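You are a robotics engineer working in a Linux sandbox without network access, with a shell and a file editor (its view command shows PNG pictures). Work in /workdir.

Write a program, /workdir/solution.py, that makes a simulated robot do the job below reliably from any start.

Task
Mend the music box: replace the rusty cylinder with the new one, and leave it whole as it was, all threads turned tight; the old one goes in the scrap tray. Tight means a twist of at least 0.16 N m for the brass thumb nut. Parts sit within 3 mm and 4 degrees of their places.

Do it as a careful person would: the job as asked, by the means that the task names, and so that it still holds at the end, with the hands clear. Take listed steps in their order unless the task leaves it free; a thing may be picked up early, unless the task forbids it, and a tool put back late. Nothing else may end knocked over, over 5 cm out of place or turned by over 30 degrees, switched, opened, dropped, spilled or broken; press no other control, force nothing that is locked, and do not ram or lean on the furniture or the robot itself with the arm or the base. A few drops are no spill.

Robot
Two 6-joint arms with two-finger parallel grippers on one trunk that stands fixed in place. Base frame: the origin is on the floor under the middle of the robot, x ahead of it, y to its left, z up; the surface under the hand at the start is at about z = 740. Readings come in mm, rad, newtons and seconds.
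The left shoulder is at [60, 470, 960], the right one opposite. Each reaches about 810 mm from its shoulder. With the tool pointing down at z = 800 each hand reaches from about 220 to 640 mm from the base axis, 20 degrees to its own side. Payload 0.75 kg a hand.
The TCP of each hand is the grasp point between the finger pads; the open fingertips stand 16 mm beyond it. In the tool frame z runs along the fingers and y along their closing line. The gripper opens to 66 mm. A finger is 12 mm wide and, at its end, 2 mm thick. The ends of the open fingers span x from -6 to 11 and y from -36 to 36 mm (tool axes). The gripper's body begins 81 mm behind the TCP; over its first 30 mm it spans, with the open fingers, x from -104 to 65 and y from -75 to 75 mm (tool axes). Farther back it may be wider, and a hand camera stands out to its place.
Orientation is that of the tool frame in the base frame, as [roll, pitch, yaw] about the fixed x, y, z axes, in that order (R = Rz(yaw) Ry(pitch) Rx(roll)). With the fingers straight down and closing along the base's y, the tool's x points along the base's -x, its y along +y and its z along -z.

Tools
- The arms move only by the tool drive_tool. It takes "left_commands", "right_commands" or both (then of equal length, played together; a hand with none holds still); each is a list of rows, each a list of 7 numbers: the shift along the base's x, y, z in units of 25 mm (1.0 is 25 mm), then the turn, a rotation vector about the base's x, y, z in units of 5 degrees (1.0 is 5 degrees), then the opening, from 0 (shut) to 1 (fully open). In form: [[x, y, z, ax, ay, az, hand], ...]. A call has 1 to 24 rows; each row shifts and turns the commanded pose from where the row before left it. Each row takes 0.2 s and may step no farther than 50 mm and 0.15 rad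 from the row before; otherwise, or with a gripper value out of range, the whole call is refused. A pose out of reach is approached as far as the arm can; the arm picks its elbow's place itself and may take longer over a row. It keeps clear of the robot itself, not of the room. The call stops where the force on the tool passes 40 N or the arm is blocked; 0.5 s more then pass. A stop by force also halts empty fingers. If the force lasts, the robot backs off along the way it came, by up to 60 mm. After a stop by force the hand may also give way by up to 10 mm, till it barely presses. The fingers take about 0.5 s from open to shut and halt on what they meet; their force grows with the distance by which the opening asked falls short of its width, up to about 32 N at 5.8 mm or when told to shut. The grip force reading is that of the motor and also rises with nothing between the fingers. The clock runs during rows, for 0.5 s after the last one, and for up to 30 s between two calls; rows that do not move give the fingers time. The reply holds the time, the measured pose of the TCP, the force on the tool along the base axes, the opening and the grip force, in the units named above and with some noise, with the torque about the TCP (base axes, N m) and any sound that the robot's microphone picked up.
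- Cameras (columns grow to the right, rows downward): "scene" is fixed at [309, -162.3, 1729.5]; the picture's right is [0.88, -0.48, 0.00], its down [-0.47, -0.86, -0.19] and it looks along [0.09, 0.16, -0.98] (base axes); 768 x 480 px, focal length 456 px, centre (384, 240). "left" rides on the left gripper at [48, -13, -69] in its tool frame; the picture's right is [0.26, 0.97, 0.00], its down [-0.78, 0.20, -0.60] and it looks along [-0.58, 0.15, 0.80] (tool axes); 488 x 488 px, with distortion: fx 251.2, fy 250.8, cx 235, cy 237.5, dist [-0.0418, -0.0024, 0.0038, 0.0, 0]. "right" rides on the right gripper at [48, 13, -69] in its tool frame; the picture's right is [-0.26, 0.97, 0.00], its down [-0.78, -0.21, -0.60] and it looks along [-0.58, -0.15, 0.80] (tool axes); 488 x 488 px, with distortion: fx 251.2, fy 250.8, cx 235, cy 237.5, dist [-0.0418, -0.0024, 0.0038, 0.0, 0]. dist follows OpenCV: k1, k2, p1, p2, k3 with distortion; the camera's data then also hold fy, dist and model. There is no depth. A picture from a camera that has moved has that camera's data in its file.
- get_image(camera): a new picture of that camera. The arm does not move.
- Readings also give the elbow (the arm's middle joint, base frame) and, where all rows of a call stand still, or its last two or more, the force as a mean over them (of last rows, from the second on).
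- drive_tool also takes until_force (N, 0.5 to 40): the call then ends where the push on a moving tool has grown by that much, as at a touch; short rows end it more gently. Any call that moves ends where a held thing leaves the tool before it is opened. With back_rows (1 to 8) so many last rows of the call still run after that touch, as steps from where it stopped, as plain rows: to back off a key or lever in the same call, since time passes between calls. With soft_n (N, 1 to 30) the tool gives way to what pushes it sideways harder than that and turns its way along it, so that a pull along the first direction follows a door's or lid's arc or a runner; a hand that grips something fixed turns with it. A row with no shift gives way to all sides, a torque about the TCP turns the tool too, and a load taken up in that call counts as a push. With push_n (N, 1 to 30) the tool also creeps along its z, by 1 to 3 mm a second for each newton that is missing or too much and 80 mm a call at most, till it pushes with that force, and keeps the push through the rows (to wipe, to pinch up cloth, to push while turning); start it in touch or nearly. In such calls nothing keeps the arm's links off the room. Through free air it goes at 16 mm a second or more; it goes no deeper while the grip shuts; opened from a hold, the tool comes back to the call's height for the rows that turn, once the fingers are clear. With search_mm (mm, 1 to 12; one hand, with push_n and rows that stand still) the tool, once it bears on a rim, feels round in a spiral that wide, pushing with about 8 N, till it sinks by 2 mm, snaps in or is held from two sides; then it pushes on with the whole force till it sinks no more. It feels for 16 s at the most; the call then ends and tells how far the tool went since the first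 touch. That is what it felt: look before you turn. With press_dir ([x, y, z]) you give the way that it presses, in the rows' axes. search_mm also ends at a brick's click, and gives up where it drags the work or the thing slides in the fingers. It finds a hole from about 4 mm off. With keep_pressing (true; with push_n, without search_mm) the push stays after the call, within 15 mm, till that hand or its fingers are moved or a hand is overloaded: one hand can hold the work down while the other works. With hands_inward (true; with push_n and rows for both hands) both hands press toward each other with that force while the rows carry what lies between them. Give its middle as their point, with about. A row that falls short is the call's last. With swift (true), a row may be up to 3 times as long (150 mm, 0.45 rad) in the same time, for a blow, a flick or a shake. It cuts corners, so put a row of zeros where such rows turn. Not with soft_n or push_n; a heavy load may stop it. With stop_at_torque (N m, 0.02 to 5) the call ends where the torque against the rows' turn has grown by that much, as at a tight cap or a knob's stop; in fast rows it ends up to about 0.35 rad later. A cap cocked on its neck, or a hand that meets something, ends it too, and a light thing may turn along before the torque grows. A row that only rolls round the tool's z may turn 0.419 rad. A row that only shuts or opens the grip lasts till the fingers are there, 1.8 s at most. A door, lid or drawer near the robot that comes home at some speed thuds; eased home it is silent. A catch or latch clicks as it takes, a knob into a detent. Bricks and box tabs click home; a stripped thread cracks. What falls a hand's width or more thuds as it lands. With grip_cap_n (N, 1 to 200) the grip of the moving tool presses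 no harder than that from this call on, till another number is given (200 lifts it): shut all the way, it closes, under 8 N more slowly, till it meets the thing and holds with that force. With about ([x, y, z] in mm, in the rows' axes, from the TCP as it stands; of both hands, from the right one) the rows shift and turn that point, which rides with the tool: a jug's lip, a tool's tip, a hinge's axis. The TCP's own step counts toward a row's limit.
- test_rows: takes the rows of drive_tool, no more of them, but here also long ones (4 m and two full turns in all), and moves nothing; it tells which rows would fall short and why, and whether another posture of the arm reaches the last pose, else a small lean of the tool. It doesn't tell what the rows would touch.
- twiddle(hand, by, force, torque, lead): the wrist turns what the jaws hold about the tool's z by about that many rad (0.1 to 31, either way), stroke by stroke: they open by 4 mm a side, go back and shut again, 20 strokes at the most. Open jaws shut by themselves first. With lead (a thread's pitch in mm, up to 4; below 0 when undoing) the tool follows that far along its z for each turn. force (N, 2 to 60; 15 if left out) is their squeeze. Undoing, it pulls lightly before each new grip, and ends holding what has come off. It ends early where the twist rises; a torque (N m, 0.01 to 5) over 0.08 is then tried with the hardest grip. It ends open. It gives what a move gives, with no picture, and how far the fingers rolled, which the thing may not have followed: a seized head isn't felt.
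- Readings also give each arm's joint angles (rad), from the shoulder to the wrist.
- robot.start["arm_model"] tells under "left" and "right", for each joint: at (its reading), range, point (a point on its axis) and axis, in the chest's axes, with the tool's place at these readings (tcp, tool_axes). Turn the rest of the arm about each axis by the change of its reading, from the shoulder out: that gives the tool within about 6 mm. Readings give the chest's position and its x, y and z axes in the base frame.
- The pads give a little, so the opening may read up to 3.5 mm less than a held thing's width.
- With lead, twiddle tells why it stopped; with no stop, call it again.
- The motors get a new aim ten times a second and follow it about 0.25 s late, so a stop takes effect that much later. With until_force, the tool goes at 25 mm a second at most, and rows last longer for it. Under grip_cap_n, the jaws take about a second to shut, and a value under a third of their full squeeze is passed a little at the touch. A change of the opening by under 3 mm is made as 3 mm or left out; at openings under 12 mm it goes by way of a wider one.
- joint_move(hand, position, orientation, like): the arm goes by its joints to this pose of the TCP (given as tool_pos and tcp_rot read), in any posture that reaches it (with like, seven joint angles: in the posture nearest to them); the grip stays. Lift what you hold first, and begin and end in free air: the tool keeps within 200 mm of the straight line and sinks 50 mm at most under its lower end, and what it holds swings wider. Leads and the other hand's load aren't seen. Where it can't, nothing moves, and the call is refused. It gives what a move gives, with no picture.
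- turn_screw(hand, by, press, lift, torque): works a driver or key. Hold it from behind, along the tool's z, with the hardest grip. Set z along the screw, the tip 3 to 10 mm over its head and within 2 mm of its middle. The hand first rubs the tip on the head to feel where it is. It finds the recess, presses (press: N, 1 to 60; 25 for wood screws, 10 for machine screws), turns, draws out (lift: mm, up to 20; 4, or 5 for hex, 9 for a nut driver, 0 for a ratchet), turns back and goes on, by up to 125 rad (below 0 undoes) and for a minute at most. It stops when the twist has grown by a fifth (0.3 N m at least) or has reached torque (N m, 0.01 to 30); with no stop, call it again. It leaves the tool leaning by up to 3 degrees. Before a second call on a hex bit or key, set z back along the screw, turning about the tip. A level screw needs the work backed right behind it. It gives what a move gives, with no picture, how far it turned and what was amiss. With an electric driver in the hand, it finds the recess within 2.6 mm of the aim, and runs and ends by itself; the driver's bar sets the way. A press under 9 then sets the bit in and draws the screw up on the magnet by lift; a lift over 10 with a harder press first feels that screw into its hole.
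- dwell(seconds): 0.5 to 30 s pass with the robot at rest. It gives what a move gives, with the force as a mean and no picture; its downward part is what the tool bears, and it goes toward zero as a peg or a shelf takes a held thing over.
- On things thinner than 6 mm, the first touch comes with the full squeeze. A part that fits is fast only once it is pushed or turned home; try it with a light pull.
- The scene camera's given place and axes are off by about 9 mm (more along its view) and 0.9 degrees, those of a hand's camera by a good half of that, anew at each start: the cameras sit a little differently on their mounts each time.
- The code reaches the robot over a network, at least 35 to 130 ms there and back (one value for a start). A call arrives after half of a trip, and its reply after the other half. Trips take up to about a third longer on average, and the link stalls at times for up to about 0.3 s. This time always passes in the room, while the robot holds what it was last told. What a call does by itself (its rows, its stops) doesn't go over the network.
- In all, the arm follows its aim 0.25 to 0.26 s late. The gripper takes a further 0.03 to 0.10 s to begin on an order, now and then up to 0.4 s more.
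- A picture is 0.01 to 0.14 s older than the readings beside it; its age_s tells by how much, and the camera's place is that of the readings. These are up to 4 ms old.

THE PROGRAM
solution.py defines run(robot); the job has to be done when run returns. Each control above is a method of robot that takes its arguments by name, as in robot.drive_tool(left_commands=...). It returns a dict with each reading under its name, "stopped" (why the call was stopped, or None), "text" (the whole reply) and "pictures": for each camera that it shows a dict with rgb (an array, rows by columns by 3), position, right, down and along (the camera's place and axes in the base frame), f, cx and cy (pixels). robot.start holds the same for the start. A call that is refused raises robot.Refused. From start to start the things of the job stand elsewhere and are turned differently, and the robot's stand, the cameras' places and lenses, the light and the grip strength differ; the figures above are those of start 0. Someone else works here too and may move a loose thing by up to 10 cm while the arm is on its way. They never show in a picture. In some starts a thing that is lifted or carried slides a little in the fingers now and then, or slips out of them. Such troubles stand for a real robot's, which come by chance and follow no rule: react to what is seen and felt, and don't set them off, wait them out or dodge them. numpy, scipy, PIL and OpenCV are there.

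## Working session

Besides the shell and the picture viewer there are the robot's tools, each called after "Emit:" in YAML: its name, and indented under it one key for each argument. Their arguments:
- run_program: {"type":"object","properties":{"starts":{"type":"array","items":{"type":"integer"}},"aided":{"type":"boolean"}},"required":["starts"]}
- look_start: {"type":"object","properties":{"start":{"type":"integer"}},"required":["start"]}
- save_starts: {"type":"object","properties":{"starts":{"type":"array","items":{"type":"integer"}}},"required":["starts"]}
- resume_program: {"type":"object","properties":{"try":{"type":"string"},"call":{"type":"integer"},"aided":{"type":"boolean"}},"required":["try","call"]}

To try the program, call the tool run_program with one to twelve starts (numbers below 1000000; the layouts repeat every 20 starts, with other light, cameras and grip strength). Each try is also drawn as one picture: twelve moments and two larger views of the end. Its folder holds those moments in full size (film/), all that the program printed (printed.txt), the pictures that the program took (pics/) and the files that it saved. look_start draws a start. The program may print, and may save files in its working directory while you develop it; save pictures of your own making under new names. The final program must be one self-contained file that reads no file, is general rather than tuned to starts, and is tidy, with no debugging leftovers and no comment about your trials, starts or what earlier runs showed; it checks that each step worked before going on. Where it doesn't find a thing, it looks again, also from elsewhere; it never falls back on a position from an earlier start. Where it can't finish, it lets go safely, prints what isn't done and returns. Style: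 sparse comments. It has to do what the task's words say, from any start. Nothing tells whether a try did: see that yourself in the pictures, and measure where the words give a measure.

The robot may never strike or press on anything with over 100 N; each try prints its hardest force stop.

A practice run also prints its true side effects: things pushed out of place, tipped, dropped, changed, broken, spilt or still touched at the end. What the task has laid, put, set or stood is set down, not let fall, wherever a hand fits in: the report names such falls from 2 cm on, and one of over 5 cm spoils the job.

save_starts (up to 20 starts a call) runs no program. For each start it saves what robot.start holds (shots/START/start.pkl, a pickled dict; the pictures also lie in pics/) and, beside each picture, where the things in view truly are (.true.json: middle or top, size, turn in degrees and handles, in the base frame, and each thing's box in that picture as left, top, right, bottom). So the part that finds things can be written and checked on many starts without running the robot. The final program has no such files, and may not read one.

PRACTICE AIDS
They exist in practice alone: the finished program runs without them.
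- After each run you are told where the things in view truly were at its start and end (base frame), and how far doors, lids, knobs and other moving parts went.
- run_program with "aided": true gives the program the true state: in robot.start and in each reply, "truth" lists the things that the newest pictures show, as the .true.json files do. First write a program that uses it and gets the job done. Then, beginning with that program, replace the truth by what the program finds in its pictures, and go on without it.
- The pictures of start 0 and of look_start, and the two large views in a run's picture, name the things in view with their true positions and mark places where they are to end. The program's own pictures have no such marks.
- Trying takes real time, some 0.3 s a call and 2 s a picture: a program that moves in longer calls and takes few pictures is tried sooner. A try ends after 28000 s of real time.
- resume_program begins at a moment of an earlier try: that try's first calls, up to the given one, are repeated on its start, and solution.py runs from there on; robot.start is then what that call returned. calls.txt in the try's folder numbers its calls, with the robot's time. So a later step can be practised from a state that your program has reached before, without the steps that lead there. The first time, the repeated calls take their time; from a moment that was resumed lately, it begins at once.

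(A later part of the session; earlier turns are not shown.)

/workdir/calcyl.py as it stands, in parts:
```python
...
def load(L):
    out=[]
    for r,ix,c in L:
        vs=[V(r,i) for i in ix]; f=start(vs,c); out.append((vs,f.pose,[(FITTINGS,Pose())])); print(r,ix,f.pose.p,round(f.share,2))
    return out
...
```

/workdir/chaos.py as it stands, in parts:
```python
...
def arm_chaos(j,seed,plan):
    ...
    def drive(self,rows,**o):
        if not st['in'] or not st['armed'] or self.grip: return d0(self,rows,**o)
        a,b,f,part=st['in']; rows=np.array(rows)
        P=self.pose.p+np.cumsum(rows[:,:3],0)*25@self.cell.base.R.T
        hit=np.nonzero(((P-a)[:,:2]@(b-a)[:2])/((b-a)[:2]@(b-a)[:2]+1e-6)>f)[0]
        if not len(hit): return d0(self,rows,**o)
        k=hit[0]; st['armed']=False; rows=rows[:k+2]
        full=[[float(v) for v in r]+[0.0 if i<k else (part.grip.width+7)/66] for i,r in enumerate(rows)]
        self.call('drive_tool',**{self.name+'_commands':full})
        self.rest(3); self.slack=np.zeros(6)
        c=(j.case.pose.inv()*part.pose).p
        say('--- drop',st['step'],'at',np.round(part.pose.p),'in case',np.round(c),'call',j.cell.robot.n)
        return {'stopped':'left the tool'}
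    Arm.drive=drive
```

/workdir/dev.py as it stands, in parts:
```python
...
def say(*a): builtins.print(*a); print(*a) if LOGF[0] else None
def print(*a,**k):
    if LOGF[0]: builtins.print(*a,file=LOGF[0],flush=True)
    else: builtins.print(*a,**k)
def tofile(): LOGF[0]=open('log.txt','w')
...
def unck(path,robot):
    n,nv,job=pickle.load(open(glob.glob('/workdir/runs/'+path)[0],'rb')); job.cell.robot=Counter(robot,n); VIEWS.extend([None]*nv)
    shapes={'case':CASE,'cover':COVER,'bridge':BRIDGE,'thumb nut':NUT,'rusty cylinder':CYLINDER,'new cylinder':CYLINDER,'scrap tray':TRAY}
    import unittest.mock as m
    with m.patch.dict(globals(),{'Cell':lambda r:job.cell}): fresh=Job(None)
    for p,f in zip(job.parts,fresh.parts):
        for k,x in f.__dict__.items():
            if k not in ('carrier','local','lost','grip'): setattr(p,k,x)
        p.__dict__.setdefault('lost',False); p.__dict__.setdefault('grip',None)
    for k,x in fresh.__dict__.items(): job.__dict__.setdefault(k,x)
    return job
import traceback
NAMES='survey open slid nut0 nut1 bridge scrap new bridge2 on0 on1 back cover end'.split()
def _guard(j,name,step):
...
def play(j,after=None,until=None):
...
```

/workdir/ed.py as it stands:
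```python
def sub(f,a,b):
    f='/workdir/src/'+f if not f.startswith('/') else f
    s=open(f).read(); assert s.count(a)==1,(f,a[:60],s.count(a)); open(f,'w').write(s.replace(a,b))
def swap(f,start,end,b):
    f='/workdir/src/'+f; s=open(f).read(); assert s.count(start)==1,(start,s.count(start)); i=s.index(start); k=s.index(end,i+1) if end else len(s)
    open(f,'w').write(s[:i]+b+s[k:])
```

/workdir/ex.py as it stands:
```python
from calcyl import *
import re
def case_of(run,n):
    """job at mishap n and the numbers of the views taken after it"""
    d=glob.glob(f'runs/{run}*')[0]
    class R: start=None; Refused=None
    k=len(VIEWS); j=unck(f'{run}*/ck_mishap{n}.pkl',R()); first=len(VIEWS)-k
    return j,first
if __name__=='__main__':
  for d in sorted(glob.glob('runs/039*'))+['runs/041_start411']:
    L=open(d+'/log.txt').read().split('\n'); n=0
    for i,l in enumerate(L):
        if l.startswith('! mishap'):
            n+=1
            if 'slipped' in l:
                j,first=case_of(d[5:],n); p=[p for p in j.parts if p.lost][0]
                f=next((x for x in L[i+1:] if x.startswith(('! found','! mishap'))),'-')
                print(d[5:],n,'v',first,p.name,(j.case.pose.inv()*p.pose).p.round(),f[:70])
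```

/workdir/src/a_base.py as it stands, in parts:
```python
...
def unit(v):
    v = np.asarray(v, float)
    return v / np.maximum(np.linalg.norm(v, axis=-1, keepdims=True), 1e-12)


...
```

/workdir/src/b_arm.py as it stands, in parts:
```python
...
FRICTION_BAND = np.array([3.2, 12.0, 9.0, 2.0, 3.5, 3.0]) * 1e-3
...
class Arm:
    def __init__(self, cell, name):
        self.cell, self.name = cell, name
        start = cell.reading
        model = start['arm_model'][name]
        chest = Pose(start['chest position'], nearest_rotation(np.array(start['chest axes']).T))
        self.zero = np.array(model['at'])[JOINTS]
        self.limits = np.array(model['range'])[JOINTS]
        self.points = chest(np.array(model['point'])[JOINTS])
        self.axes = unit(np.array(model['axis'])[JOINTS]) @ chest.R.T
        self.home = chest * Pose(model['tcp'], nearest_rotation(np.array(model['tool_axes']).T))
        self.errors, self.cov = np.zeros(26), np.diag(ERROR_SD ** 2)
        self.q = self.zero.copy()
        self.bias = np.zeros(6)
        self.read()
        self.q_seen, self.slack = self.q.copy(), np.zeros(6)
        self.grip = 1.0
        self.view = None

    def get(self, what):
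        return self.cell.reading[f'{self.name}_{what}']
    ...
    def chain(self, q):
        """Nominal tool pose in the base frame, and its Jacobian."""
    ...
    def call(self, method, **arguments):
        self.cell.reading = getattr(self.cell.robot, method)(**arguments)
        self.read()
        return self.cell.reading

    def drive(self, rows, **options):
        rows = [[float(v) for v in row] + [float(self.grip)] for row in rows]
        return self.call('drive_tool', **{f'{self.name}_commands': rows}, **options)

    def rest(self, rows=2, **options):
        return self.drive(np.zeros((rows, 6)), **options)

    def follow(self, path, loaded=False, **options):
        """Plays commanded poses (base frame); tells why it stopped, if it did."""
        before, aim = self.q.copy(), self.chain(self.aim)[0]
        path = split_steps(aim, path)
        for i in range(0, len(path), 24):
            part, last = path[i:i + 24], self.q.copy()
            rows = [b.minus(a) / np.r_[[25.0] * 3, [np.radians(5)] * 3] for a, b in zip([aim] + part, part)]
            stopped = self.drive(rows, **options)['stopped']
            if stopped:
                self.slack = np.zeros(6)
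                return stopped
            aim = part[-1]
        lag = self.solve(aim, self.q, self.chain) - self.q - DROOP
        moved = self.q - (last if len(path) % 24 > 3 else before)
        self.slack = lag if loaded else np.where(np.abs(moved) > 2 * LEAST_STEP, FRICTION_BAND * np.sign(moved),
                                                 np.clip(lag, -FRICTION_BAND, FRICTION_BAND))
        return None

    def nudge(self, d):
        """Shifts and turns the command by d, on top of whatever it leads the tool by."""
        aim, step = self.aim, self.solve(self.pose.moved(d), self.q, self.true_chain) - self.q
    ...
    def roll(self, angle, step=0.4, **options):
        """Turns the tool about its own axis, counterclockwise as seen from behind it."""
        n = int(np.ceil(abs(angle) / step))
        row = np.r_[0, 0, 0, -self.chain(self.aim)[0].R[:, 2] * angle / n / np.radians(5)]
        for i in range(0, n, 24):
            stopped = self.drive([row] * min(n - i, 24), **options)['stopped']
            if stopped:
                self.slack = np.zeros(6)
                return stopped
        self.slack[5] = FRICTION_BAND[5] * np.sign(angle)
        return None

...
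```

```bash
cd /workdir; L=runs/054_start256/log.txt; awk '/^  c/ {n=substr($1,2)+0} (n>=368 && n<=512) && (/^  c/ && ($4!="n1" || $14<26) || /^!|height|fit v.* case/)' $L | cut -c1-130 | head -90
```

```text
  c368 t538 l n8 p -106.4  279.3  824.9 tilt 16.3 q5 -1.71 op 65.5 F  -0.8  -0.4   0.5 Tz  0.05 
! examine thumb nut n487 0.67 t0 [-123.65  276.91  759.45]
! found thumb nut [-123.65  276.91  759.45] tilt 0
  c370 t544 l n23 p -121.4  273.6  838.3 tilt 1.0 q5  0.57 op 65.5 F   0.0   0.1  -1.7 Tz  0.02 
  c372 t546 l n6 p -127.3  280.3  797.7 tilt 1.2 q5  0.59 op 35.5 F  -0.6   1.2   1.3 Tz  0.01 
  c374 t548 l n5 p -123.7  275.7  789.7 tilt 0.2 q5  0.58 op 35.5 F  -0.6   0.2   0.7 Tz  0.02 
  c382 t554 l n1 p -124.3  276.7  776.3 tilt 0.4 q5  0.56 op 24.5 F   0.4  -1.0   4.7 Tz -0.03 
  c384 t556 l n8 p -121.5  276.5  793.4 tilt 0.8 q5  0.55 op 24.5 F   0.3  -0.8  -2.9 Tz  0.03 
  c385 t557 l n1 p -123.7  275.0  802.0 tilt 0.8 q5  0.57 op 24.5 F   2.1  -1.5  -2.9 Tz  0.01 
  c386 t559 l n2 p -125.6  276.3  837.5 tilt 0.3 q5  0.58 op 24.5 F  -0.8   1.0  -2.4 Tz -0.01 
  c387 t562 l n12 p   33.0  381.8  835.7 tilt 0.2 q5  0.12 op 24.5 F  -3.3   0.6  -0.1 Tz  0.02 
  c388 t563 l n2 p   32.1  378.6  801.7 tilt 0.2 q5  0.12 op 24.5 F   0.7   0.4   0.5 Tz -0.01 
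  c390 t565 l n7 p   32.0  381.4  784.0 tilt 0.6 q5  0.12 op 24.5 F   0.4   0.4   0.4 Tz -0.01 
  c391 t566 l n1 p   33.5  381.1  781.2 tilt 0.2 q5  0.11 op 24.5 F   0.2  -0.4  -0.1 Tz -0.02 
  c392 t567 l n1 p   33.7  380.9  779.3 tilt 0.2 q5  0.11 op 24.5 F   1.0  -0.2   0.7 Tz  0.02 
  c393 t567 l n1 p   33.3  381.0  778.4 tilt 0.2 q5  0.11 op 24.5 F   0.5   0.8   0.9 Tz -0.02 
  c394 t568 l n1 p   33.3  381.0  777.0 tilt 0.2 q5  0.11 op 24.5 F   0.5   0.4   0.2 Tz  0.01 
  c395 t569 l n1 p   33.4  381.1  776.4 tilt 0.2 q5  0.11 op 24.5 F  -0.6   0.5   3.9 Tz -0.01 
  c396 t570 l n1 p   33.4  381.1  776.4 tilt 0.2 q5  0.11 op 24.5 F  -0.1   0.6   4.6 Tz  0.03 
  c398 t572 l n5 p   36.0  381.5  811.6 tilt 0.6 q5  0.11 op 35.5 F   0.2  -0.3  -2.2 Tz -0.01 
  c401 t579 l n24 p   -4.0  161.0  896.2 tilt 0.4 q5 -2.09 op 65.5 F  -3.1   1.8  -0.7 Tz  0.00 
  c402 t581 l n7 p  -12.9  108.1  910.3 tilt 0.5 q5 -2.65 op 65.5 F  -3.0   3.0   0.7 Tz  0.02 
   fit v85 case     s4.0 share 0.55 n 335 d   0.2   0.4   0.0 |   0.0   0.0   0.4
  c404 t583 l n5 p  -10.9  110.2  877.8 tilt 0.4 q5 -2.65 op 35.5 F   1.0  -0.4   1.9 Tz -0.03 
   fit v86 case     s2.0 share 0.54 n 227 d  -0.1   0.2   0.0 |   0.0   0.0   0.3
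  c406 t585 l n6 p  -12.2  108.9  865.8 tilt 0.4 q5 -2.65 op 35.5 F  -0.1   0.1   0.8 Tz -0.02 
  c415 t592 l n5 p  -11.5  108.4  870.7 tilt 0.5 q5 -2.65 op 35.5 F   0.5  -0.7  -1.0 Tz  0.01 
   fit v87 case     s1.5 share 0.50 n 201 d  -0.2   0.2   0.0 |   0.0   0.0   0.3
  c417 t594 l n5 p  -13.2  107.6  864.0 tilt 0.2 q5 -2.65 op 35.5 F   0.8  -0.2   0.6 Tz -0.01 
  c424 t600 l n1 p  -11.0  109.1  852.7 tilt 0.1 q5 -2.65 op 25.0 F  -0.1  -0.8   6.6 Tz  0.03 
height 0.4502439019113922
  c425 t603 l n14 p  -10.7  109.0  853.2 tilt 0.4 q5  2.64 op 25.0 F  -1.3   1.0  11.3 Tz -0.01 
  c427 t606 l n5 p  -10.5  108.6  870.0 tilt 0.2 q5  2.64 op 36.2 F   0.2   1.2  -2.7 Tz -0.02 
  c428 t610 l n14 p   -7.5  108.1  875.0 tilt 0.3 q5 -2.65 op 36.2 F   1.6  -1.9  -0.3 Tz  0.02 
   fit v88 case     s1.5 share 0.54 n 211 d  -0.2   0.2   0.0 |   0.0   0.0   0.2
  c430 t612 l n6 p  -13.3  111.0  858.4 tilt 0.7 q5 -2.65 op 36.2 F  -1.4   0.4   0.6 Tz  0.00 
  c433 t614 l n1 p  -12.2  109.4  853.4 tilt 0.3 q5 -2.65 op 25.0 F  -1.2   1.9   2.2 Tz -0.02 
height 1.5007937206645323
  c434 t618 l n14 p  -11.2  110.0  854.1 tilt 0.8 q5  2.64 op 25.0 F  -0.3   1.7   7.3 Tz -0.04 
  c436 t621 l n5 p  -11.1  109.7  872.0 tilt 0.4 q5  2.64 op 36.0 F   0.8   0.2  -2.9 Tz -0.01 
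  c437 t624 l n14 p   -8.5  107.5  878.2 tilt 0.4 q5 -2.64 op 36.0 F   1.9  -2.1  -0.6 Tz  0.01 
   fit v89 case     s1.5 share 0.54 n 222 d  -0.2   0.2   0.0 |   0.0   0.0   0.2
  c439 t626 l n6 p  -13.8  112.3  859.8 tilt 1.0 q5 -2.65 op 36.0 F   0.4  -1.0   1.2 Tz  0.02 
  c442 t629 l n1 p  -13.4  109.7  853.6 tilt 0.7 q5 -2.65 op 24.8 F  -1.4   2.1   6.5 Tz -0.03 
height 2.3632647333517696
  c443 t632 l n14 p  -12.8  111.6  854.5 tilt 1.1 q5  2.63 op 24.7 F  -3.5   3.5   9.7 Tz -0.03 
  c445 t635 l n5 p  -12.9  110.8  871.8 tilt 0.9 q5  2.65 op 35.6 F   0.2  -0.7  -1.9 Tz  0.03 
  c446 t638 l n14 p  -11.5  108.5  875.4 tilt 0.4 q5 -2.65 op 35.6 F   1.3  -2.0  -1.3 Tz  0.05 
   fit v90 case     s1.5 share 0.54 n 203 d  -0.7   0.4   0.0 |   0.0   0.0  -0.2
  c448 t640 l n5 p  -14.1  112.6  860.7 tilt 0.4 q5 -2.66 op 35.6 F   1.1  -0.2   0.3 Tz  0.01 
  c450 t642 l n1 p  -16.1  111.1  856.1 tilt 1.0 q5 -2.65 op 24.7 F  -2.6   2.5   0.0 Tz -0.02 
height 3.4066553502202765
  c451 t645 l n14 p  -16.4  114.0  856.5 tilt 2.0 q5  2.63 op 24.7 F  -6.3   5.6  10.2 Tz -0.04 
  c453 t647 l n5 p  -14.3  112.4  875.3 tilt 0.9 q5  2.65 op 35.6 F  -0.4  -0.2  -1.7 Tz -0.01 
  c454 t651 l n14 p  -12.6  109.5  879.5 tilt 0.4 q5 -2.65 op 35.6 F   4.5  -3.8  -0.2 Tz -0.03 
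   fit v91 case     s1.5 share 0.54 n 212 d  -2.1   1.5   0.0 |   0.0   0.0  -1.2
  c456 t653 l n6 p  -19.5  112.7  862.8 tilt 0.7 q5 -2.65 op 35.6 F   0.3  -0.5   1.2 Tz  0.00 
  c459 t655 l n1 p  -20.2  112.1  856.0 tilt 0.9 q5 -2.65 op 24.5 F  -2.8   3.8   1.1 Tz -0.03 
height 4.446246344488429
  c460 t658 l n14 p  -20.9  115.6  856.3 tilt 2.5 q5  2.63 op 24.7 F  -9.0   9.7  12.0 Tz -0.06 
  c462 t661 l n5 p  -18.9  113.4  873.6 tilt 1.1 q5  2.64 op 35.6 F   0.1   0.2  -2.3 Tz  0.01 
  c463 t664 l n14 p  -18.5  112.8  878.1 tilt 1.2 q5 -2.64 op 35.6 F   1.1   0.2  -1.1 Tz -0.05 
   fit v92 case     s1.5 share 0.52 n 225 d  -2.9   0.7   0.0 |   0.0   0.0  -1.2
  c465 t666 l n5 p  -21.4  112.3  862.3 tilt 0.2 q5 -2.65 op 35.6 F  -0.1   0.2   0.4 Tz  0.01 
  c469 t669 l n1 p  -21.6  111.8  856.7 tilt 0.4 q5 -2.64 op 24.7 F  -1.2   2.2   0.4 Tz  0.00 
height 5.115217678317308
  c470 t672 l n14 p  -20.6  112.3  857.5 tilt 0.9 q5  2.64 op 24.5 F  -0.9   1.0   9.4 Tz -0.01 
  c471 t673 l n1 p  -20.8  112.3  857.7 tilt 0.9 q5  2.65 op 24.5 F   1.1  -1.2  -4.5 Tz -0.02 
  c472 t674 l n1 p  -20.9  112.3  857.7 tilt 0.9 q5  2.65 op 24.5 F   2.5  -2.8  -9.3 Tz  0.00 
  c473 t675 l n1 p  -20.8  112.3  857.6 tilt 0.9 q5  2.65 op 24.5 F   2.6  -1.5  -0.4 Tz  0.04 
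  c475 t677 l n5 p  -20.7  111.3  877.8 tilt 0.1 q5  2.65 op 35.5 F   0.0   0.2  -1.9 Tz  0.02 
  c476 t681 l n14 p  -20.0  109.9  882.2 tilt 0.1 q5 -2.65 op 35.5 F   0.6  -1.8  -1.1 Tz -0.03 
   fit v93 case     s1.5 share 0.55 n 245 d  -0.0  -0.1   0.0 |   0.0   0.0  -0.0
  c478 t682 l n6 p  -21.7  114.5  864.8 tilt 0.0 q5 -2.65 op 35.5 F   0.0  -0.8   0.7 Tz -0.03 
  c481 t685 l n1 p  -23.0  113.0  857.0 tilt 0.8 q5 -2.65 op 24.5 F  -3.2   2.9   1.3 Tz  0.02 
height 5.9027598640841745
  c482 t688 l n14 p  -21.6  114.8  857.4 tilt 1.3 q5  2.63 op 24.7 F  -3.8   4.1   9.3 Tz -0.02 
  c483 t689 l n1 p  -21.9  114.9  857.6 tilt 1.2 q5  2.64 op 24.5 F  -1.0   0.2  -6.0 Tz -0.01 
  c484 t690 l n1 p  -22.0  114.8  857.7 tilt 1.2 q5  2.64 op 24.5 F  -0.6  -0.1 -10.5 Tz -0.01 
  c485 t691 l n1 p  -21.8  114.8  857.5 tilt 1.2 q5  2.64 op 24.5 F   0.4  -0.2   4.1 Tz -0.01 
  c487 t693 l n5 p  -21.3  114.3  875.6 tilt 1.1 q5  2.64 op 35.5 F   0.2  -0.2  -2.1 Tz -0.03 
  c488 t696 l n14 p  -17.5  111.8  881.9 tilt 0.2 q5 -2.65 op 35.5 F   3.3  -3.0  -0.4 Tz  0.02 
   fit v94 case     s1.5 share 0.57 n 235 d   0.0   0.7   0.0 |   0.0   0.0  -0.3
  c490 t698 l n6 p  -25.0  114.2  863.2 tilt 0.7 q5 -2.65 op 35.5 F   0.7   0.0   1.4 Tz  0.02 
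  c492 t700 l n1 p  -25.7  113.7  858.6 tilt 1.0 q5 -2.66 op 24.7 F  -1.6   2.2   1.8 Tz  0.05 
height 6.36696021681945
  c493 t703 l n14 p  -24.5  116.3  859.2 tilt 1.5 q5  2.63 op 24.7 F  -4.7   5.7  11.1 Tz -0.03 
  c494 t704 l n1 p  -24.6  116.4  859.5 tilt 1.6 q5  2.64 op 24.7 F  -1.4   2.2  -2.8 Tz  0.05 
  c495 t705 l n1 p  -24.7  116.6  859.9 tilt 1.6 q5  2.64 op 24.7 F  -0.7   1.4  -2.6 Tz -0.06 
  c496 t706 l n1 p  -24.6  116.3  861.1 tilt 1.6 q5  2.64 op 24.7 F   0.9  -0.7  -2.4 Tz  0.00 
```

```bash
cd /workdir; cat > rollstat.py <<'E'
import sys,glob,re,numpy as np
for pat in sys.argv[1:]:
  for d in sorted(glob.glob(f'runs/{pat}*')):
    prev=None; R={1:[],-1:[]}
    for l in open(d+'/log.txt'):
        m=re.match(r'  c(\d+) t\d+ l n(\d+) p +(\S+) +(\S+) +(\S+) tilt (\S+) q5 +(\S+) op (\S+) F +(\S+) +(\S+) +(\S+)',l)
        if not m: continue
        v=[float(x) for x in m.groups()]
        if prev and v[1]==14 and 22<v[7]<26 and abs(v[6]-prev[6])>4:
            R[int(np.sign(v[6]))].append((v[5],np.hypot(v[8],v[9]),np.hypot(v[2]-prev[2],v[3]-prev[3])))
        prev=v
    print(d[5:],' | '.join('n%2d tilt %.1f/%.1f F %.1f/%4.1f d %.1f/%.1f'%(len(a),*np.c_[np.mean(a,0),np.max(a,0)].ravel()) for a in R.values() if a))
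E
python3 rollstat.py 041 051 053 054
```

```text
041_start404 n16 tilt 0.8/1.8 F 4.4/ 8.7 d 1.9/3.7 | n13 tilt 0.7/1.1 F 2.2/ 4.7 d 1.2/2.7
041_start405 n16 tilt 0.5/1.0 F 4.1/ 7.8 d 2.0/3.1 | n13 tilt 1.2/2.3 F 2.8/ 5.5 d 1.5/2.8
041_start406 n16 tilt 0.5/1.3 F 3.1/ 9.2 d 1.3/4.4 | n13 tilt 0.7/1.2 F 2.4/ 4.6 d 1.6/2.6
041_start407 n16 tilt 0.7/1.4 F 4.5/10.0 d 1.7/3.5 | n13 tilt 2.9/3.4 F 2.2/ 4.5 d 3.1/5.7
041_start408 n16 tilt 0.6/1.6 F 4.7/ 7.9 d 2.7/7.2 | n14 tilt 1.3/2.2 F 2.6/ 7.3 d 1.8/4.3
041_start409 n16 tilt 0.6/1.7 F 4.4/ 9.4 d 2.1/4.3 | n14 tilt 1.3/2.3 F 2.7/ 6.5 d 1.5/3.9
041_start410 n16 tilt 0.8/1.6 F 5.1/10.1 d 1.9/3.6 | n14 tilt 0.7/1.7 F 3.7/ 8.9 d 2.3/4.8
041_start411 n16 tilt 0.7/1.4 F 4.1/ 8.2 d 1.7/4.6
041_start412 n16 tilt 0.6/1.3 F 4.5/ 7.9 d 2.2/4.0 | n13 tilt 1.4/3.0 F 3.6/10.2 d 3.0/11.4
041_start413 n16 tilt 0.6/1.0 F 4.4/ 7.6 d 1.6/3.1 | n13 tilt 0.7/1.3 F 3.6/ 8.7 d 1.4/3.3
041_start414 n16 tilt 0.6/1.2 F 3.5/ 6.2 d 1.5/2.9 | n13 tilt 0.6/1.4 F 2.2/ 3.9 d 1.0/2.0
041_start415 n16 tilt 0.6/1.0 F 4.4/ 6.4 d 1.9/4.0 | n13 tilt 1.4/2.4 F 3.5/ 9.0 d 2.2/5.3
051_start253 n16 tilt 0.6/1.1 F 4.0/ 7.5 d 1.6/3.4 | n14 tilt 0.6/1.2 F 2.9/ 7.3 d 1.5/5.8
051_start254 n16 tilt 0.7/1.2 F 3.9/ 7.2 d 2.0/4.0 | n13 tilt 0.9/1.4 F 3.0/ 5.8 d 1.6/3.7
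051_start255 n16 tilt 0.5/1.1 F 4.9/ 7.8 d 1.9/4.2 | n14 tilt 1.5/2.3 F 3.2/ 9.2 d 2.0/5.1
051_start256 n 8 tilt 0.4/0.7 F 2.6/ 7.3 d 0.9/2.4
051_start257 
051_start258 n17 tilt 1.0/2.2 F 2.7/ 6.6 d 1.1/2.6 | n13 tilt 1.2/2.7 F 2.4/ 8.2 d 2.0/5.1
051_start259 n16 tilt 0.7/1.7 F 4.6/ 9.7 d 1.7/4.0
051_start260 n16 tilt 1.4/2.4 F 9.3/16.5 d 5.0/8.3
053_start259 n 8 tilt 1.1/2.2 F 6.2/14.2 d 2.6/6.6 | n14 tilt 1.0/1.9 F 2.6/11.1 d 1.6/4.2
054_start256 n 8 tilt 1.3/2.5 F 5.5/13.2 d 2.0/3.6
```

```bash
cd /workdir; python3 - <<'E'
import sys; sys.path.insert(0,'/workdir')
from ed import *
sub('b_arm.py',"""        self.grip = 1.0
        self.view = None
""","""        self.grip = 1.0
        self.axis = -UP
        self.view = None
""")
sub('b_arm.py',"""        rows = [[float(v) for v in row] + [float(self.grip)] for row in rows]
        return self.call('drive_tool', **{f'{self.name}_commands': rows}, **options)
""","""        \"\"\"Plays rows and keeps track of the commanded tool's axis. A stop makes the measured pose the command.\"\"\"
        rows = [[float(v) for v in row] + [float(self.grip)] for row in rows]
        reply = self.call('drive_tool', **{f'{self.name}_commands': rows}, **options)
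        for row in rows:
            self.axis = rot(np.radians(5) * np.array(row[3:6])) @ self.axis
        if reply['stopped']:
            self.axis = self.read_pose.R[:, 2]
        return reply
""")
sub('b_arm.py',"-self.chain(self.aim)[0].R[:, 2] * angle","-self.axis * angle")
E
grep "checkpoint" runs/051_start255/log.txt | cut -c1-50 | paste -sd' '; cat > solution.py <<'E'
import sys; sys.path.insert(0,'/workdir')
from dev import *
def run(robot):
    tofile(); j=unck('051_start255*/ck_bridge2.pkl',robot)
    for a in j.cell.arms: a.axis=a.aim_R[:,2]
    E=[]; f0=Arm.steer
    def steer(self,*a,**k):
        r=f0(self,*a,**k); E.append((self.chain(self.aim)[0].R[:,2]-self.axis)[:2]); return r
    Arm.steer=steer
    d0=Arm.drive
    def drive(self,rows,**k):
        r=d0(self,rows,**k)
        if r['stopped']:
            say('stop',j.cell.robot.n,len(E),np.degrees(np.mean(E,0)),np.degrees(np.std(E,0)),'read-old',np.degrees(self.read_pose.R[:2,2]-self.old[:2])); E.clear(); print(r['text'])
        self.old=self.axis
        return r
    Arm.drive=drive
    play(j,'bridge2','end'); say(len(E),np.degrees(np.mean(E,0)),np.degrees(np.std(E,0)))
E
```

```text
== checkpoint survey call 40 t 63.8 == checkpoint open call 73 t 107.6 == checkpoint slid call 111 t 138.6 == checkpoint nut0 call 216 t 282.5 == checkpoint nut1 call 332 t 439.3 == checkpoint bridge call 362 t 477.9 == checkpoint mishap1 call 380 t 497.4 == checkpoint scrap call 455 t 589.1 == checkpoint new call 536 t 689.8 == checkpoint mishap2 call 556 t 712.2 == checkpoint bridge2 call 641 t 816.1 == checkpoint on0 call 781 t 992.0 == checkpoint on1 call 934 t 1182.0 == checkpoint back call 976 t 1217.4 == checkpoint cover call 1013 t 1259.1 == checkpoint end call 1014 t 1262.2
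```

Emit:
resume_program:
  try: "051_start255"
  call: 641
  aided: true

```text
start 255: the program ran to its end; ended at 1291 s after 399 calls; force stops 0; side effects: none; picture: runs/055_start255/film.png
truly, at the start (base frame, mm): walnut music box case middle [439.0, 102.0, 788.0], turned -37.0 degrees; new cylinder middle [361.0, -274.0, 760.0], turned -104.0 degrees; steel bridge middle [438.0, 118.0, 830.0], turned -37.0 degrees; glazed cover middle [431.0, 109.0, 832.0], turned -37.0 degrees; brass thumb nut middle [372.0, 167.0, 836.0], turned -37.0 degrees; brass thumb nut middle [504.0, 69.0, 836.0], turned -37.0 degrees; rusty cylinder middle [438.0, 118.0, 815.0], turned -37.0 degrees; scrap tray top [492.0, -254.0, 750.0], turned -90.0 degrees; blue craft board middle [407.0, 8.0, 755.0], turned -90.0 degrees; scrap tray middle [492.0, -254.0, 759.0], turned -90.0 degrees; music box leaflet middle [723.0, -33.0, 873.0], turned -96.0 degrees
truly, at the end (base frame, mm): walnut music box case middle [440.0, 103.0, 788.0], turned -37.0 degrees; new cylinder middle [439.0, 118.0, 815.0], turned -37.0 degrees; steel bridge middle [439.0, 119.0, 830.0], turned -37.0 degrees; glazed cover middle [432.0, 109.0, 832.0], turned -37.0 degrees; brass thumb nut middle [374.0, 168.0, 836.0], turned 49.0 degrees; brass thumb nut middle [504.0, 69.0, 836.0], turned -14.0 degrees; rusty cylinder middle [490.0, -253.0, 765.0], turned 90.0 degrees; scrap tray top [492.0, -254.0, 750.0], turned -90.0 degrees; scrap tray middle [492.0, -254.0, 759.0], turned -90.0 degrees; blue craft board middle [407.0, 8.0, 755.0], turned -90.0 degrees
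stop 762 26 [-0.02  0.1 ] [0.25 0.3 ] read-old [-0.12  0.56]
stop 931 28 [0.03 0.39] [0.57 0.7 ] read-old [-0.08 -0.07]
done 1040 1291.2 cpu 10 MB 147
20 [-0.45 -0.77] [0.8  0.63]
```

```bash
cd /workdir; python3 - <<'E'
from ex import *
print=builtins.print
for d in ('051_start255','051_start253','041_start404'):
    n,nv,j=pickle.load(open(f'runs/{d}/ck_end.pkl','rb')); print(deg(j.cell.left.bias))
E
grep -A12 "stopped in" runs/055_start255/log.txt | cut -c1-330 | head -40
```

```text
[-0.62 -0.04 -0.11 -0.02  0.06  0.06]
[-0.82  0.75 -0.    0.07  0.04  0.04]
[-0.28  1.06  0.43  0.05  0.05  0.06]
  c762 t981 l n24 p  -75.6  205.9  852.2 tilt 0.2 q5  1.71 op 24.5 F  -1.4   1.4   0.7 Tz -0.07 stopped in row 9 (left hand): the torque grew by the amount asked; the commanded pose is now the measured one
stop 762 26 [-0.02  0.1 ] [0.25 0.3 ] read-old [-0.12  0.56]
t: 980.6
left_tool_pos: [331.2, 209.0, 853.4]
left_tcp_rot: [3.119, -0.031, -2.156]
left_force: [-1.4, 1.4, 0.7]
left_torque: [-0.17, -0.13, -0.07]
left_opening: 24.5
left_finger_force: 32.9
left_joint angles: [0.747, 0.278, 0.0, 1.936, 0.044, 0.948, 1.707]
left_elbow: [162.2, 375.0, 1231.9]
right_tool_pos: [291.5, -330.3, 1008.6]
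right_tcp_rot: [3.12, -0.033, 3.079]
--
stopped in row 9 (left hand): the torque grew by the amount asked; the commanded pose is now the measured one
  c763 t982 l n1 p  -75.6  206.0  852.2 tilt 0.2 q5  1.73 op 36.6 F   0.8   0.6  -0.9 Tz  0.03 
  c764 t983 l n5 p  -75.7  206.0  870.5 tilt 0.2 q5  1.73 op 36.6 F   0.9  -0.3  -1.5 Tz  0.02 
  c765 t984 l n3 p  -74.6  206.0  871.7 tilt 0.8 q5  2.66 op 36.6 F   0.7  -1.0  -1.7 Tz  0.04 
  look v116 grid 1994 0.95 [-0.24  0.05 -0.13  0.02 -0.08 -0.03]
   fit v116 case     s1.5 share 0.51 n 262 d  -0.4   0.3   0.0 |   0.0   0.0   0.5
   fit v116 thumb nu s0.5 share 0.55 n 177 d  -0.2  -0.2   0.0 |   0.0   0.0   0.0
  c767 t986 l n5 p  -79.0  205.0  858.8 tilt 0.8 q5  2.65 op 36.6 F   0.4  -0.1   1.2 Tz -0.04 
 > creep l [-77.3 203.7 853.3]    
  c768 t987 l n1 p  -78.6  203.6  857.5 tilt 0.3 q5  2.65 op 36.6 F   1.2   0.3   1.1 Tz  0.00 
  c769 t988 l n1 p  -78.8  203.7  855.3 tilt 0.3 q5  2.65 op 36.6 F   1.2   0.6   1.7 Tz -0.01 
  c770 t988 l n1 p  -78.5  203.4  854.7 tilt 0.3 q5  2.65 op 36.6 F   0.0  -0.6   1.6 Tz  0.02 
  c771 t989 l n1 p  -78.4  203.3  853.8 tilt 0.3 q5  2.65 op 36.6 F  -0.1   0.2   1.5 Tz -0.01 
--
  c931 t1185 l n24 p   58.6  113.2  853.9 tilt 0.9 q5  1.50 op 24.5 F   1.9  -0.2   2.7 Tz -0.15 stopped in row 10 (left hand): the torque grew by the amount asked; the commanded pose is now the measured one
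stop 931 28 [0.03 0.39] [0.57 0.7 ] read-old [-0.08 -0.07]
t: 1184.6
left_tool_pos: [466.2, 115.6, 855.7]
left_tcp_rot: [3.138, -0.058, -2.328]
left_force: [1.9, -0.2, 2.7]
left_torque: [0.06, -0.06, -0.15]
left_opening: 24.5
left_finger_force: 33.3
left_joint angles: [0.696, 0.768, 0.0, 1.072, 0.061, 1.311, 1.492]
left_elbow: [253.1, 308.9, 1134.0]
right_tool_pos: [291.5, -330.3, 1008.6]
```

```bash
cd /workdir; python3 - <<'E'
import sys; sys.path.insert(0,'/workdir')
from ed import *
sub('b_arm.py',"        self.axis = -UP\n","        self.axis, self.axis_samples = -UP, 0\n")
swap('b_arm.py',"    def drive(self","    def rest(",'''    def drive(self, rows, **options):
        rows = [[float(v) for v in row] + [float(self.grip)] for row in rows]
        reply = self.call('drive_tool', **{f'{self.name}_commands': rows}, **options)
        for row in rows:
            self.axis = rot(np.radians(5) * np.array(row[3:6])) @ self.axis
        if reply['stopped']:
            self.slack, self.axis_samples = np.zeros(6), 0
        return reply['stopped']

    def refine_axis(self):
        """The commanded tool's axis follows from the rows played, and from the joints as a mean over free moves."""
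        off = self.chain(self.aim)[0].R[:, 2] - self.axis
        self.axis_samples = min(self.axis_samples + 1, 7) if np.linalg.norm(off) < 0.035 else 1
        self.axis = unit(self.axis + off / self.axis_samples)

''')
sub('b_arm.py',"""            stopped = self.drive(rows, **options)['stopped']
            if stopped:
                self.slack = np.zeros(6)
                return stopped
""","""            stopped = self.drive(rows, **options)
            if stopped:
                return stopped
""")
sub('b_arm.py',"""            stopped = self.drive([row] * min(n - i, 24), **options)['stopped']
            if stopped:
                self.slack = np.zeros(6)
                return stopped
""","""            stopped = self.drive([row] * min(n - i, 24), **options)
            if stopped:
                return stopped
""")
sub('b_arm.py',"""np.clip(lag, -FRICTION_BAND, FRICTION_BAND))
        return None
""","""np.clip(lag, -FRICTION_BAND, FRICTION_BAND))
        if not loaded and len(path) > 2:
            self.refine_axis()
        return None
""")
sub('/workdir/chaos.py',"return {'stopped':'left the tool'}","self.axis_samples=0; return 'left the tool'")
sub('/workdir/dev.py',"    for k,x in fresh.__dict__.items(): job.__dict__.setdefault(k,x)\n","    for k,x in fresh.__dict__.items(): job.__dict__.setdefault(k,x)\n    for a in job.cell.arms:\n        if not hasattr(a,'axis_samples'): a.axis,a.axis_samples=a.chain(a.aim)[0].R[:,2],0\n")
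E
grep -n "\.rest(\|\.drive(" src/*.py | cut -c1-140; L=runs/053_start259/log.txt; awk '/^  c/ {n=substr($1,2)+0} (n>=1080 && n<=1091 || n>=1112 && n<=1119) && /^  c|^ >|^!/' $L | cut -c1-130; grep "^height\|^! [mf]\|> seat\|creep left [1-9]" $L | cut -c1-60 | paste -sd' ' | sed 's/\(height [0-9]*\.[0-9]\)[0-9]*/\1/g' | fold -w 220
```

```text
src/b_arm.py:144:        return self.drive(np.zeros((rows, 6)), **options)
src/b_arm.py:153:            stopped = self.drive(rows, **options)
src/b_arm.py:201:            stopped = self.drive([row] * min(n - i, 24), **options)
src/b_arm.py:209:        self.rest(1, **options)
src/b_arm.py:348:                arm.rest()
src/e_bench.py:360:            arm.rest()
src/f_job.py:382:            self.arm.rest(1)
  c1080 t2019 l n5 p -121.6  147.1  788.9 tilt 0.8 q5  1.01 op 36.0 F  -0.1  -0.2   0.6 Tz  0.02 
 > creep l [-122.8  149.6  775.5]    
  c1081 t2020 l n1 p -122.4  147.8  786.4 tilt 0.4 q5  1.01 op 36.0 F  -0.9   0.7   0.4 Tz  0.05 
  c1082 t2021 l n1 p -122.7  148.1  784.9 tilt 0.4 q5  1.01 op 36.0 F   0.4  -0.5   0.8 Tz  0.03 
  c1083 t2021 l n1 p -123.0  148.1  783.0 tilt 0.5 q5  1.01 op 36.0 F   0.2  -0.1   1.2 Tz  0.03 
  c1084 t2022 l n1 p -123.4  149.2  780.6 tilt 0.6 q5  1.01 op 36.0 F   0.2   0.2   1.4 Tz  0.01 
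  c1085 t2023 l n1 p -124.1  150.4  778.4 tilt 0.5 q5  1.01 op 36.0 F   0.1  -0.4   2.0 Tz  0.01 
  c1086 t2024 l n1 p -124.1  151.0  776.0 tilt 0.2 q5  1.01 op 36.0 F  -1.4   0.2   0.5 Tz  0.05 
  c1087 t2025 l n1 p -124.1  151.1  775.7 tilt 0.2 q5  1.01 op 24.6 F  -2.4   3.1   4.0 Tz  0.01 
 > lift l 
  c1089 t2027 l n8 p -124.2  151.2  791.3 tilt 0.2 q5  1.00 op 24.6 F  -0.1  -0.1  -3.0 Tz  0.02 
  c1090 t2028 l n1 p -125.4  150.2  801.9 tilt 0.4 q5  1.01 op 24.6 F   0.8  -0.3  -3.3 Tz  0.04 
 > seat l thumb nut    
 > travel l [ 36.7 328.3 882.1]
  c1091 t2029 l n7 p -125.2  151.5  861.6 tilt 0.3 q5  1.02 op 0.0 F  -0.4   0.4  -2.5 Tz  0.01 stopped in row 4 (left hand): the 
! mishap in on0 Failed('the thumb nut has slipped from the fingers') call 1091
  c1112 t2065 l n1 p -125.7  152.7  778.0 tilt 0.5 q5  1.00 op 36.0 F  -0.9   0.7   1.7 Tz  0.02 
  c1113 t2065 l n1 p -125.5  153.0  776.4 tilt 0.4 q5  1.00 op 36.0 F  -1.5   0.8   1.3 Tz  0.01 
  c1114 t2067 l n1 p -125.2  153.2  774.8 tilt 0.4 q5  1.00 op 24.3 F  -1.2   1.3   1.6 Tz  0.04 
 > lift l 
  c1116 t2069 l n8 p -123.5  151.6  791.3 tilt 0.2 q5  1.00 op 24.3 F  -0.4   1.1  -2.5 Tz  0.02 
  c1117 t2070 l n1 p -127.1  155.0  798.0 tilt 0.9 q5  1.00 op 24.3 F   2.2  -2.4  -2.8 Tz -0.04 
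 > seat l thumb nut    
 > travel l [ 36.5 328.6 881.3]
  c1118 t2072 l n7 p -124.6  154.0  895.3 tilt 0.7 q5  1.01 op 24.3 F   0.1   0.2  -3.1 Tz  0.01 
  c1119 t2075 l n20 p  -36.3  246.6  889.0 tilt 0.5 q5  1.89 op 0.0 F   0.7  -0.3   0.2 Tz  0.00 stopped in row 11 (left hand): th
! mishap in on0 Failed('the thumb nut has slipped from the fingers') call 1119
! found thumb nut [ 65.44 391.32 759.45] tilt 180 ! found thumb nut [137.84 291.82 759.45] tilt 180 ! found thumb nut [-119.45  164.94  759.  ] tilt 90 ! found thumb nut [-122.95  149.53  759.45] tilt 0  > seat l thumb n
ut     ! mishap in on0 Failed('the thumb nut has slipped from the f ! found thumb nut [-124.38  151.75  759.45] tilt 0  > seat l thumb nut     ! mishap in on0 Failed('the thumb nut has slipped from the f ! found thumb nu
t [-150.85  249.42  757.47] tilt 71 ! found thumb nut [-122.14  261.89  759.45] tilt 0  > seat l thumb nut     height 6.0 height 5.4 height 4.8 height 4.1 height 3.4 height 2.4 height 1.8 height 1.5 height 1.3 height 1.3
 height 1.3 height 2.0 height 3.0 height 3.7 height 4.7 height 5.8 height 6.5 height 6.7  < creep left 1.5 ! mishap in on0 Failed('a thumb nut binds on its thread') ca  > seat l thumb nut     height 6.0 height 5.4 height
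 4.7 height 3.7 height 2.8 height 2.3 height 1.5 height 1.2
```

```bash
cd /workdir; ls; wc -l src/*.py; cat build.py; cat sol_full.py; cat dev.py
```

```text
__pycache__
an1.py
an2.py
an3.py
an4.py
an5.py
an6.py
an7.py
an8.py
an9.py
build.py
cal.pkl
cal2.pkl
calcyl.py
chaos.py
dev.py
digest.py
droptest.py
dry.py
ed.py
ex.py
final_040.py
flow.py
geo.py
grid.py
inhand.py
kin.py
lay.py
meas.py
mont.py
nut205.pkl
pics
res.txt
rollstat.py
runs
shots
show.py
sol_chaos.py
sol_full.py
sol_res.py
solution.py
src
src_bak020
src_bak028
src_bak031
src_bak039
src_bak041
src_bak050
start0
t1.py
t2.py
t20.py
t21.py
t22.py
t23.py
t24.py
t25.py
t26.py
t27.py
t28.py
t3.py
t30.py
t31.py
t32.py
t33.py
t34.py
t35.py
t36.py
t37.py
t38.py
t39.py
t4.py
t40.py
t41.py
t5.py
t6.py
t7.py
t8.py
t9.py
t_mask.py
tr.py
v
  260 src/a_base.py
  392 src/b_arm.py
  269 src/c_sight.py
   92 src/d_parts.py
  519 src/e_bench.py
  436 src/f_job.py
 1968 total
import glob
parts=[open(f).read().strip('\n') for f in sorted(glob.glob('/workdir/src/*.py'))]
head='"""Mends the music box: swaps its rusty cylinder for the new one and puts the old one in the scrap tray."""\n'
open('/workdir/solution.py','w').write(head+'\n\n\n'.join(parts)+'\n')
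import sys; sys.path.insert(0,'/workdir')
from dev import *
def run(robot):
    tofile(); play(Job(Counter(robot)))
# development loader: executes src/*.py in one namespace
import glob,os,pickle,numpy as np
np.set_printoptions(precision=2,suppress=True,linewidth=200)
for _f in sorted(glob.glob('/workdir/src/*.py')):
    exec(compile(open(_f).read(),_f,'exec'),globals())
VIEWS=[]
import builtins
LOGF=[None]
def say(*a): builtins.print(*a); print(*a) if LOGF[0] else None
def print(*a,**k):
    if LOGF[0]: builtins.print(*a,file=LOGF[0],flush=True)
    else: builtins.print(*a,**k)
def tofile(): LOGF[0]=open('log.txt','w')
_look=Arm.look
def _dlook(self,view=None):
    v=_look(self,view); v.tag=''; v.hand=self.name; VIEWS.append(None)
    d={k:x for k,x in v.__dict__.items() if k not in ('smooth','light','free')}
    os.makedirs('views',exist_ok=True); pickle.dump(d,open('views/%03d.pkl'%(len(VIEWS)-1),'wb'))
    return v
Arm.look=_dlook
def loadview(f):
    v=View.__new__(View); v.__dict__.update(pickle.load(open(f,'rb')))
    v.smooth=cv2.GaussianBlur(v.rgb.astype(np.float32),(0,0),0.8); v.light=cv2.GaussianBlur(v.smooth.mean(2),(0,0),6)+20; v.free=np.ones(v.rgb.shape[:2],bool); v.mask_fingers(); return v
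def deg(d): return np.r_[d[:3],np.degrees(d[3:])]
def truth_mat(truth):
    b=[x for x in truth if 'board' in x['name']][0]
    B=flat(*b['centre'][:2],0,np.radians(b['yaw']+90))*Pose((0,-10,0))
    out={}
    for x in truth:
        if 'centre' in x: out.setdefault(x['name'],B.inv()*flat(*x['centre'],np.radians(x['yaw'])))
    return B,out
def save(a,path):
    cv2.imwrite(path,np.ascontiguousarray(a[...,::-1]))

def overlay(v,items,scale=2,crop=None,gamma=0.7):
    im=cv2.resize((255*(v.rgb/255.)**gamma).astype(np.uint8),None,fx=scale,fy=scale,interpolation=cv2.INTER_CUBIC)
    allp=[]
    for i,(sh,po) in enumerate(items):
        s=Sighting(v,sh,po,items[:i]+items[i+1:],1)
        for u in (s.uv+0.5)*scale-0.5:
            cv2.circle(im,(int(round(u[0]*16)),int(round(u[1]*16))),12,[(0,255,0),(255,0,255),(0,255,255),(255,0,0)][i%4],-1,cv2.LINE_AA,4)
    if crop is not None:
        c=(v.project(crop[0])*scale).astype(int); h=crop[1]
        im=cv2.copyMakeBorder(im,h,h,h,h,0); c=np.clip(c,0,int(488*scale)); im=im[c[1]:c[1]+2*h,c[0]:c[0]+2*h]
    return im
def sheet(ims,cols,path='/workdir/v/o1.png'):
    ims=list(ims)+[np.zeros_like(ims[0])]*(-len(ims)%cols)
    save(np.vstack([np.hstack(ims[i:i+cols]) for i in range(0,len(ims),cols)]),path)
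class Counter:
    def __init__(s,robot,n=0): s._r=robot; s.n=n; s.start=robot.start; s.Refused=robot.Refused; s.log=[]
    def __getattr__(s,k):
        f=getattr(s._r,k)
        def g(**a):
            s.n+=1; r=f(**a)
            if 'truth' in r: s.truth=r['truth']
            return r
        return g
def checkpoint(name,cell,*state):
    r=cell.robot; rd=cell.reading; cell.robot=None; cell.reading={k:v for k,v in rd.items() if k!='pictures'}
    pickle.dump((r.n,len(VIEWS),cell,state),open(f'ck_{name}.pkl','wb')); cell.robot=r; cell.reading=rd
    print(f'== checkpoint {name} call {r.n} t {rd["t"]}')
def restore(path,robot):
    n,nv,cell,state=pickle.load(open('/workdir/runs/'+path,'rb')); cell.robot=Counter(robot,n); VIEWS.extend([None]*nv)
    return (cell,)+state

# ---- logging hooks
LOG=[]
def _wrap(cls,name,post=None,pre=None):
    f=getattr(cls,name)
    def g(self,*a,**k):
        if pre: pre(self,*a,**k)
        r=f(self,*a,**k)
        if post: post(self,r,*a,**k)
        return r
    setattr(cls,name,g)
def _fitlog(self,r,part,views,guess,spread,frame=None):
    d=deg(r.pose.minus(guess))
    print('   fit v%d %-8s s%.1f share %.2f n %3d d %5.1f %5.1f %5.1f | %5.1f %5.1f %5.1f'%(len(VIEWS)-1,part.name[:8],spread[0],r.share,r.count,*d))
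_wrap(Bench,'fit',_fitlog)
def _calllog(self,r,method,**k):
    p=self.pose; F=r[self.name+'_force']; T=r[self.name+'_torque']
    rows=k.get(self.name+'_commands',[])
    print('  c%d t%.0f %s n%d p %6.1f %6.1f %6.1f tilt %.1f q5 %5.2f op %.1f F %5.1f %5.1f %5.1f Tz %5.2f %s'%(self.cell.robot.n,r['t'],self.name[0],len(rows),*p.p,180-np.degrees(p.tilt),self.q[5],self.opening,*F,T[2],r['stopped'] or ''))
_wrap(Arm,'call',_calllog)
for _n in ('travel','reach_for','pick','put','seat','creep','find','let_go','lift'):
    _wrap(Bench,_n,pre=lambda self,arm,*a,_n=_n,**k: print(' >',_n,arm.name[0],*[getattr(x,'name',None) or (np.round(x.p,1) if isinstance(x,Pose) else '') for x in a]))
_wrap(Bench,'creep',post=lambda s,r,*a,**k: print(' < creep left %.1f'%r))
_fg=fit_grid; _last=[0,0,np.zeros(6)]
def fit_grid(rays,normals,pose,prior,*a):
    r=_fg(rays,normals,pose,prior,*a)
    if r[2]>=_last[0]: _last[:]=r[2],r[3],r[0].minus(prior)
    return r
def _clr(*a,**k): _last[:]=0,0,np.zeros(6)
_wrap(Arm,'look',pre=_clr,post=lambda s,v,*a,**k: print('  look v%d grid %d %.2f'%(len(VIEWS)-1,*_last[:2]),deg(_last[2])))
def ck(name,job):
    cell=job.cell; r=cell.robot; rd=cell.reading; cell.robot=None; cell.reading={k:v for k,v in rd.items() if k!='pictures'}
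    vs=[a.__dict__.pop('view',None) for a in cell.arms]
    pickle.dump((r.n,len(VIEWS),job),open(f'ck_{name}.pkl','wb'))
    for a,v in zip(cell.arms,vs): a.view=v
    cell.robot=r; cell.reading=rd
    print(f'== checkpoint {name} call {r.n} t {rd["t"]}')
def unck(path,robot):
    n,nv,job=pickle.load(open(glob.glob('/workdir/runs/'+path)[0],'rb')); job.cell.robot=Counter(robot,n); VIEWS.extend([None]*nv)
    shapes={'case':CASE,'cover':COVER,'bridge':BRIDGE,'thumb nut':NUT,'rusty cylinder':CYLINDER,'new cylinder':CYLINDER,'scrap tray':TRAY}
    import unittest.mock as m
    with m.patch.dict(globals(),{'Cell':lambda r:job.cell}): fresh=Job(None)
    for p,f in zip(job.parts,fresh.parts):
        for k,x in f.__dict__.items():
            if k not in ('carrier','local','lost','grip'): setattr(p,k,x)
        p.__dict__.setdefault('lost',False); p.__dict__.setdefault('grip',None)
    for k,x in fresh.__dict__.items(): job.__dict__.setdefault(k,x)
    for a in job.cell.arms:
        if not hasattr(a,'axis_samples'): a.axis,a.axis_samples=a.chain(a.aim)[0].R[:,2],0
    return job
import traceback
NAMES='survey open slid nut0 nut1 bridge scrap new bridge2 on0 on1 back cover end'.split()
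def _guard(j,name,step):
    def g():
        try: return step()
        except Exception as e:
            print(traceback.format_exc()); say('! mishap in',name,repr(e),'call',j.cell.robot.n); j.nm=getattr(j,'nm',0)+1; ck('mishap%d'%j.nm,j); raise
    return g
def play(j,after=None,until=None):
    steps=list(zip(NAMES,[s for _,s in j.steps()]))
    for name,step in steps[NAMES.index(after)+1 if after else 0:NAMES.index(until)+1 if until else None]:
        try: j.attempt(_guard(j,name,step))
        except Failed as e:
            print(traceback.format_exc()); say('FAILED in',name,repr(e),'call',j.cell.robot.n); ck('fail',j)
            j.give_up()
            return
        ck(name,j)
    import time,resource; say('done',j.cell.robot.n,j.cell.reading['t'],'cpu %.0f'%time.process_time(),'MB',resource.getrusage(0).ru_maxrss//1000)
_wrap(Bench,'find',post=lambda s,r,arm,part,*a: print('! found',part.name,part.pose(part.middle),'tilt %.0f'%np.degrees(part.pose.tilt)))

_wrap(Job,'regrip',post=lambda s,r,*a: print('height',r))
_wrap(Job,'tighten',post=lambda s,r,idle: print('twists [%.3f] idle %.3f grip'%(r,idle),s.arm.get('finger_force')))
_wrap(Bench,'examine',post=lambda s,r,arm,part,point: [print('! examine %s n%d %.2f t%.0f'%(part.name,f.count,f.share,np.degrees(f.pose.tilt)),f.pose(part.middle)) for f,_ in r])
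```

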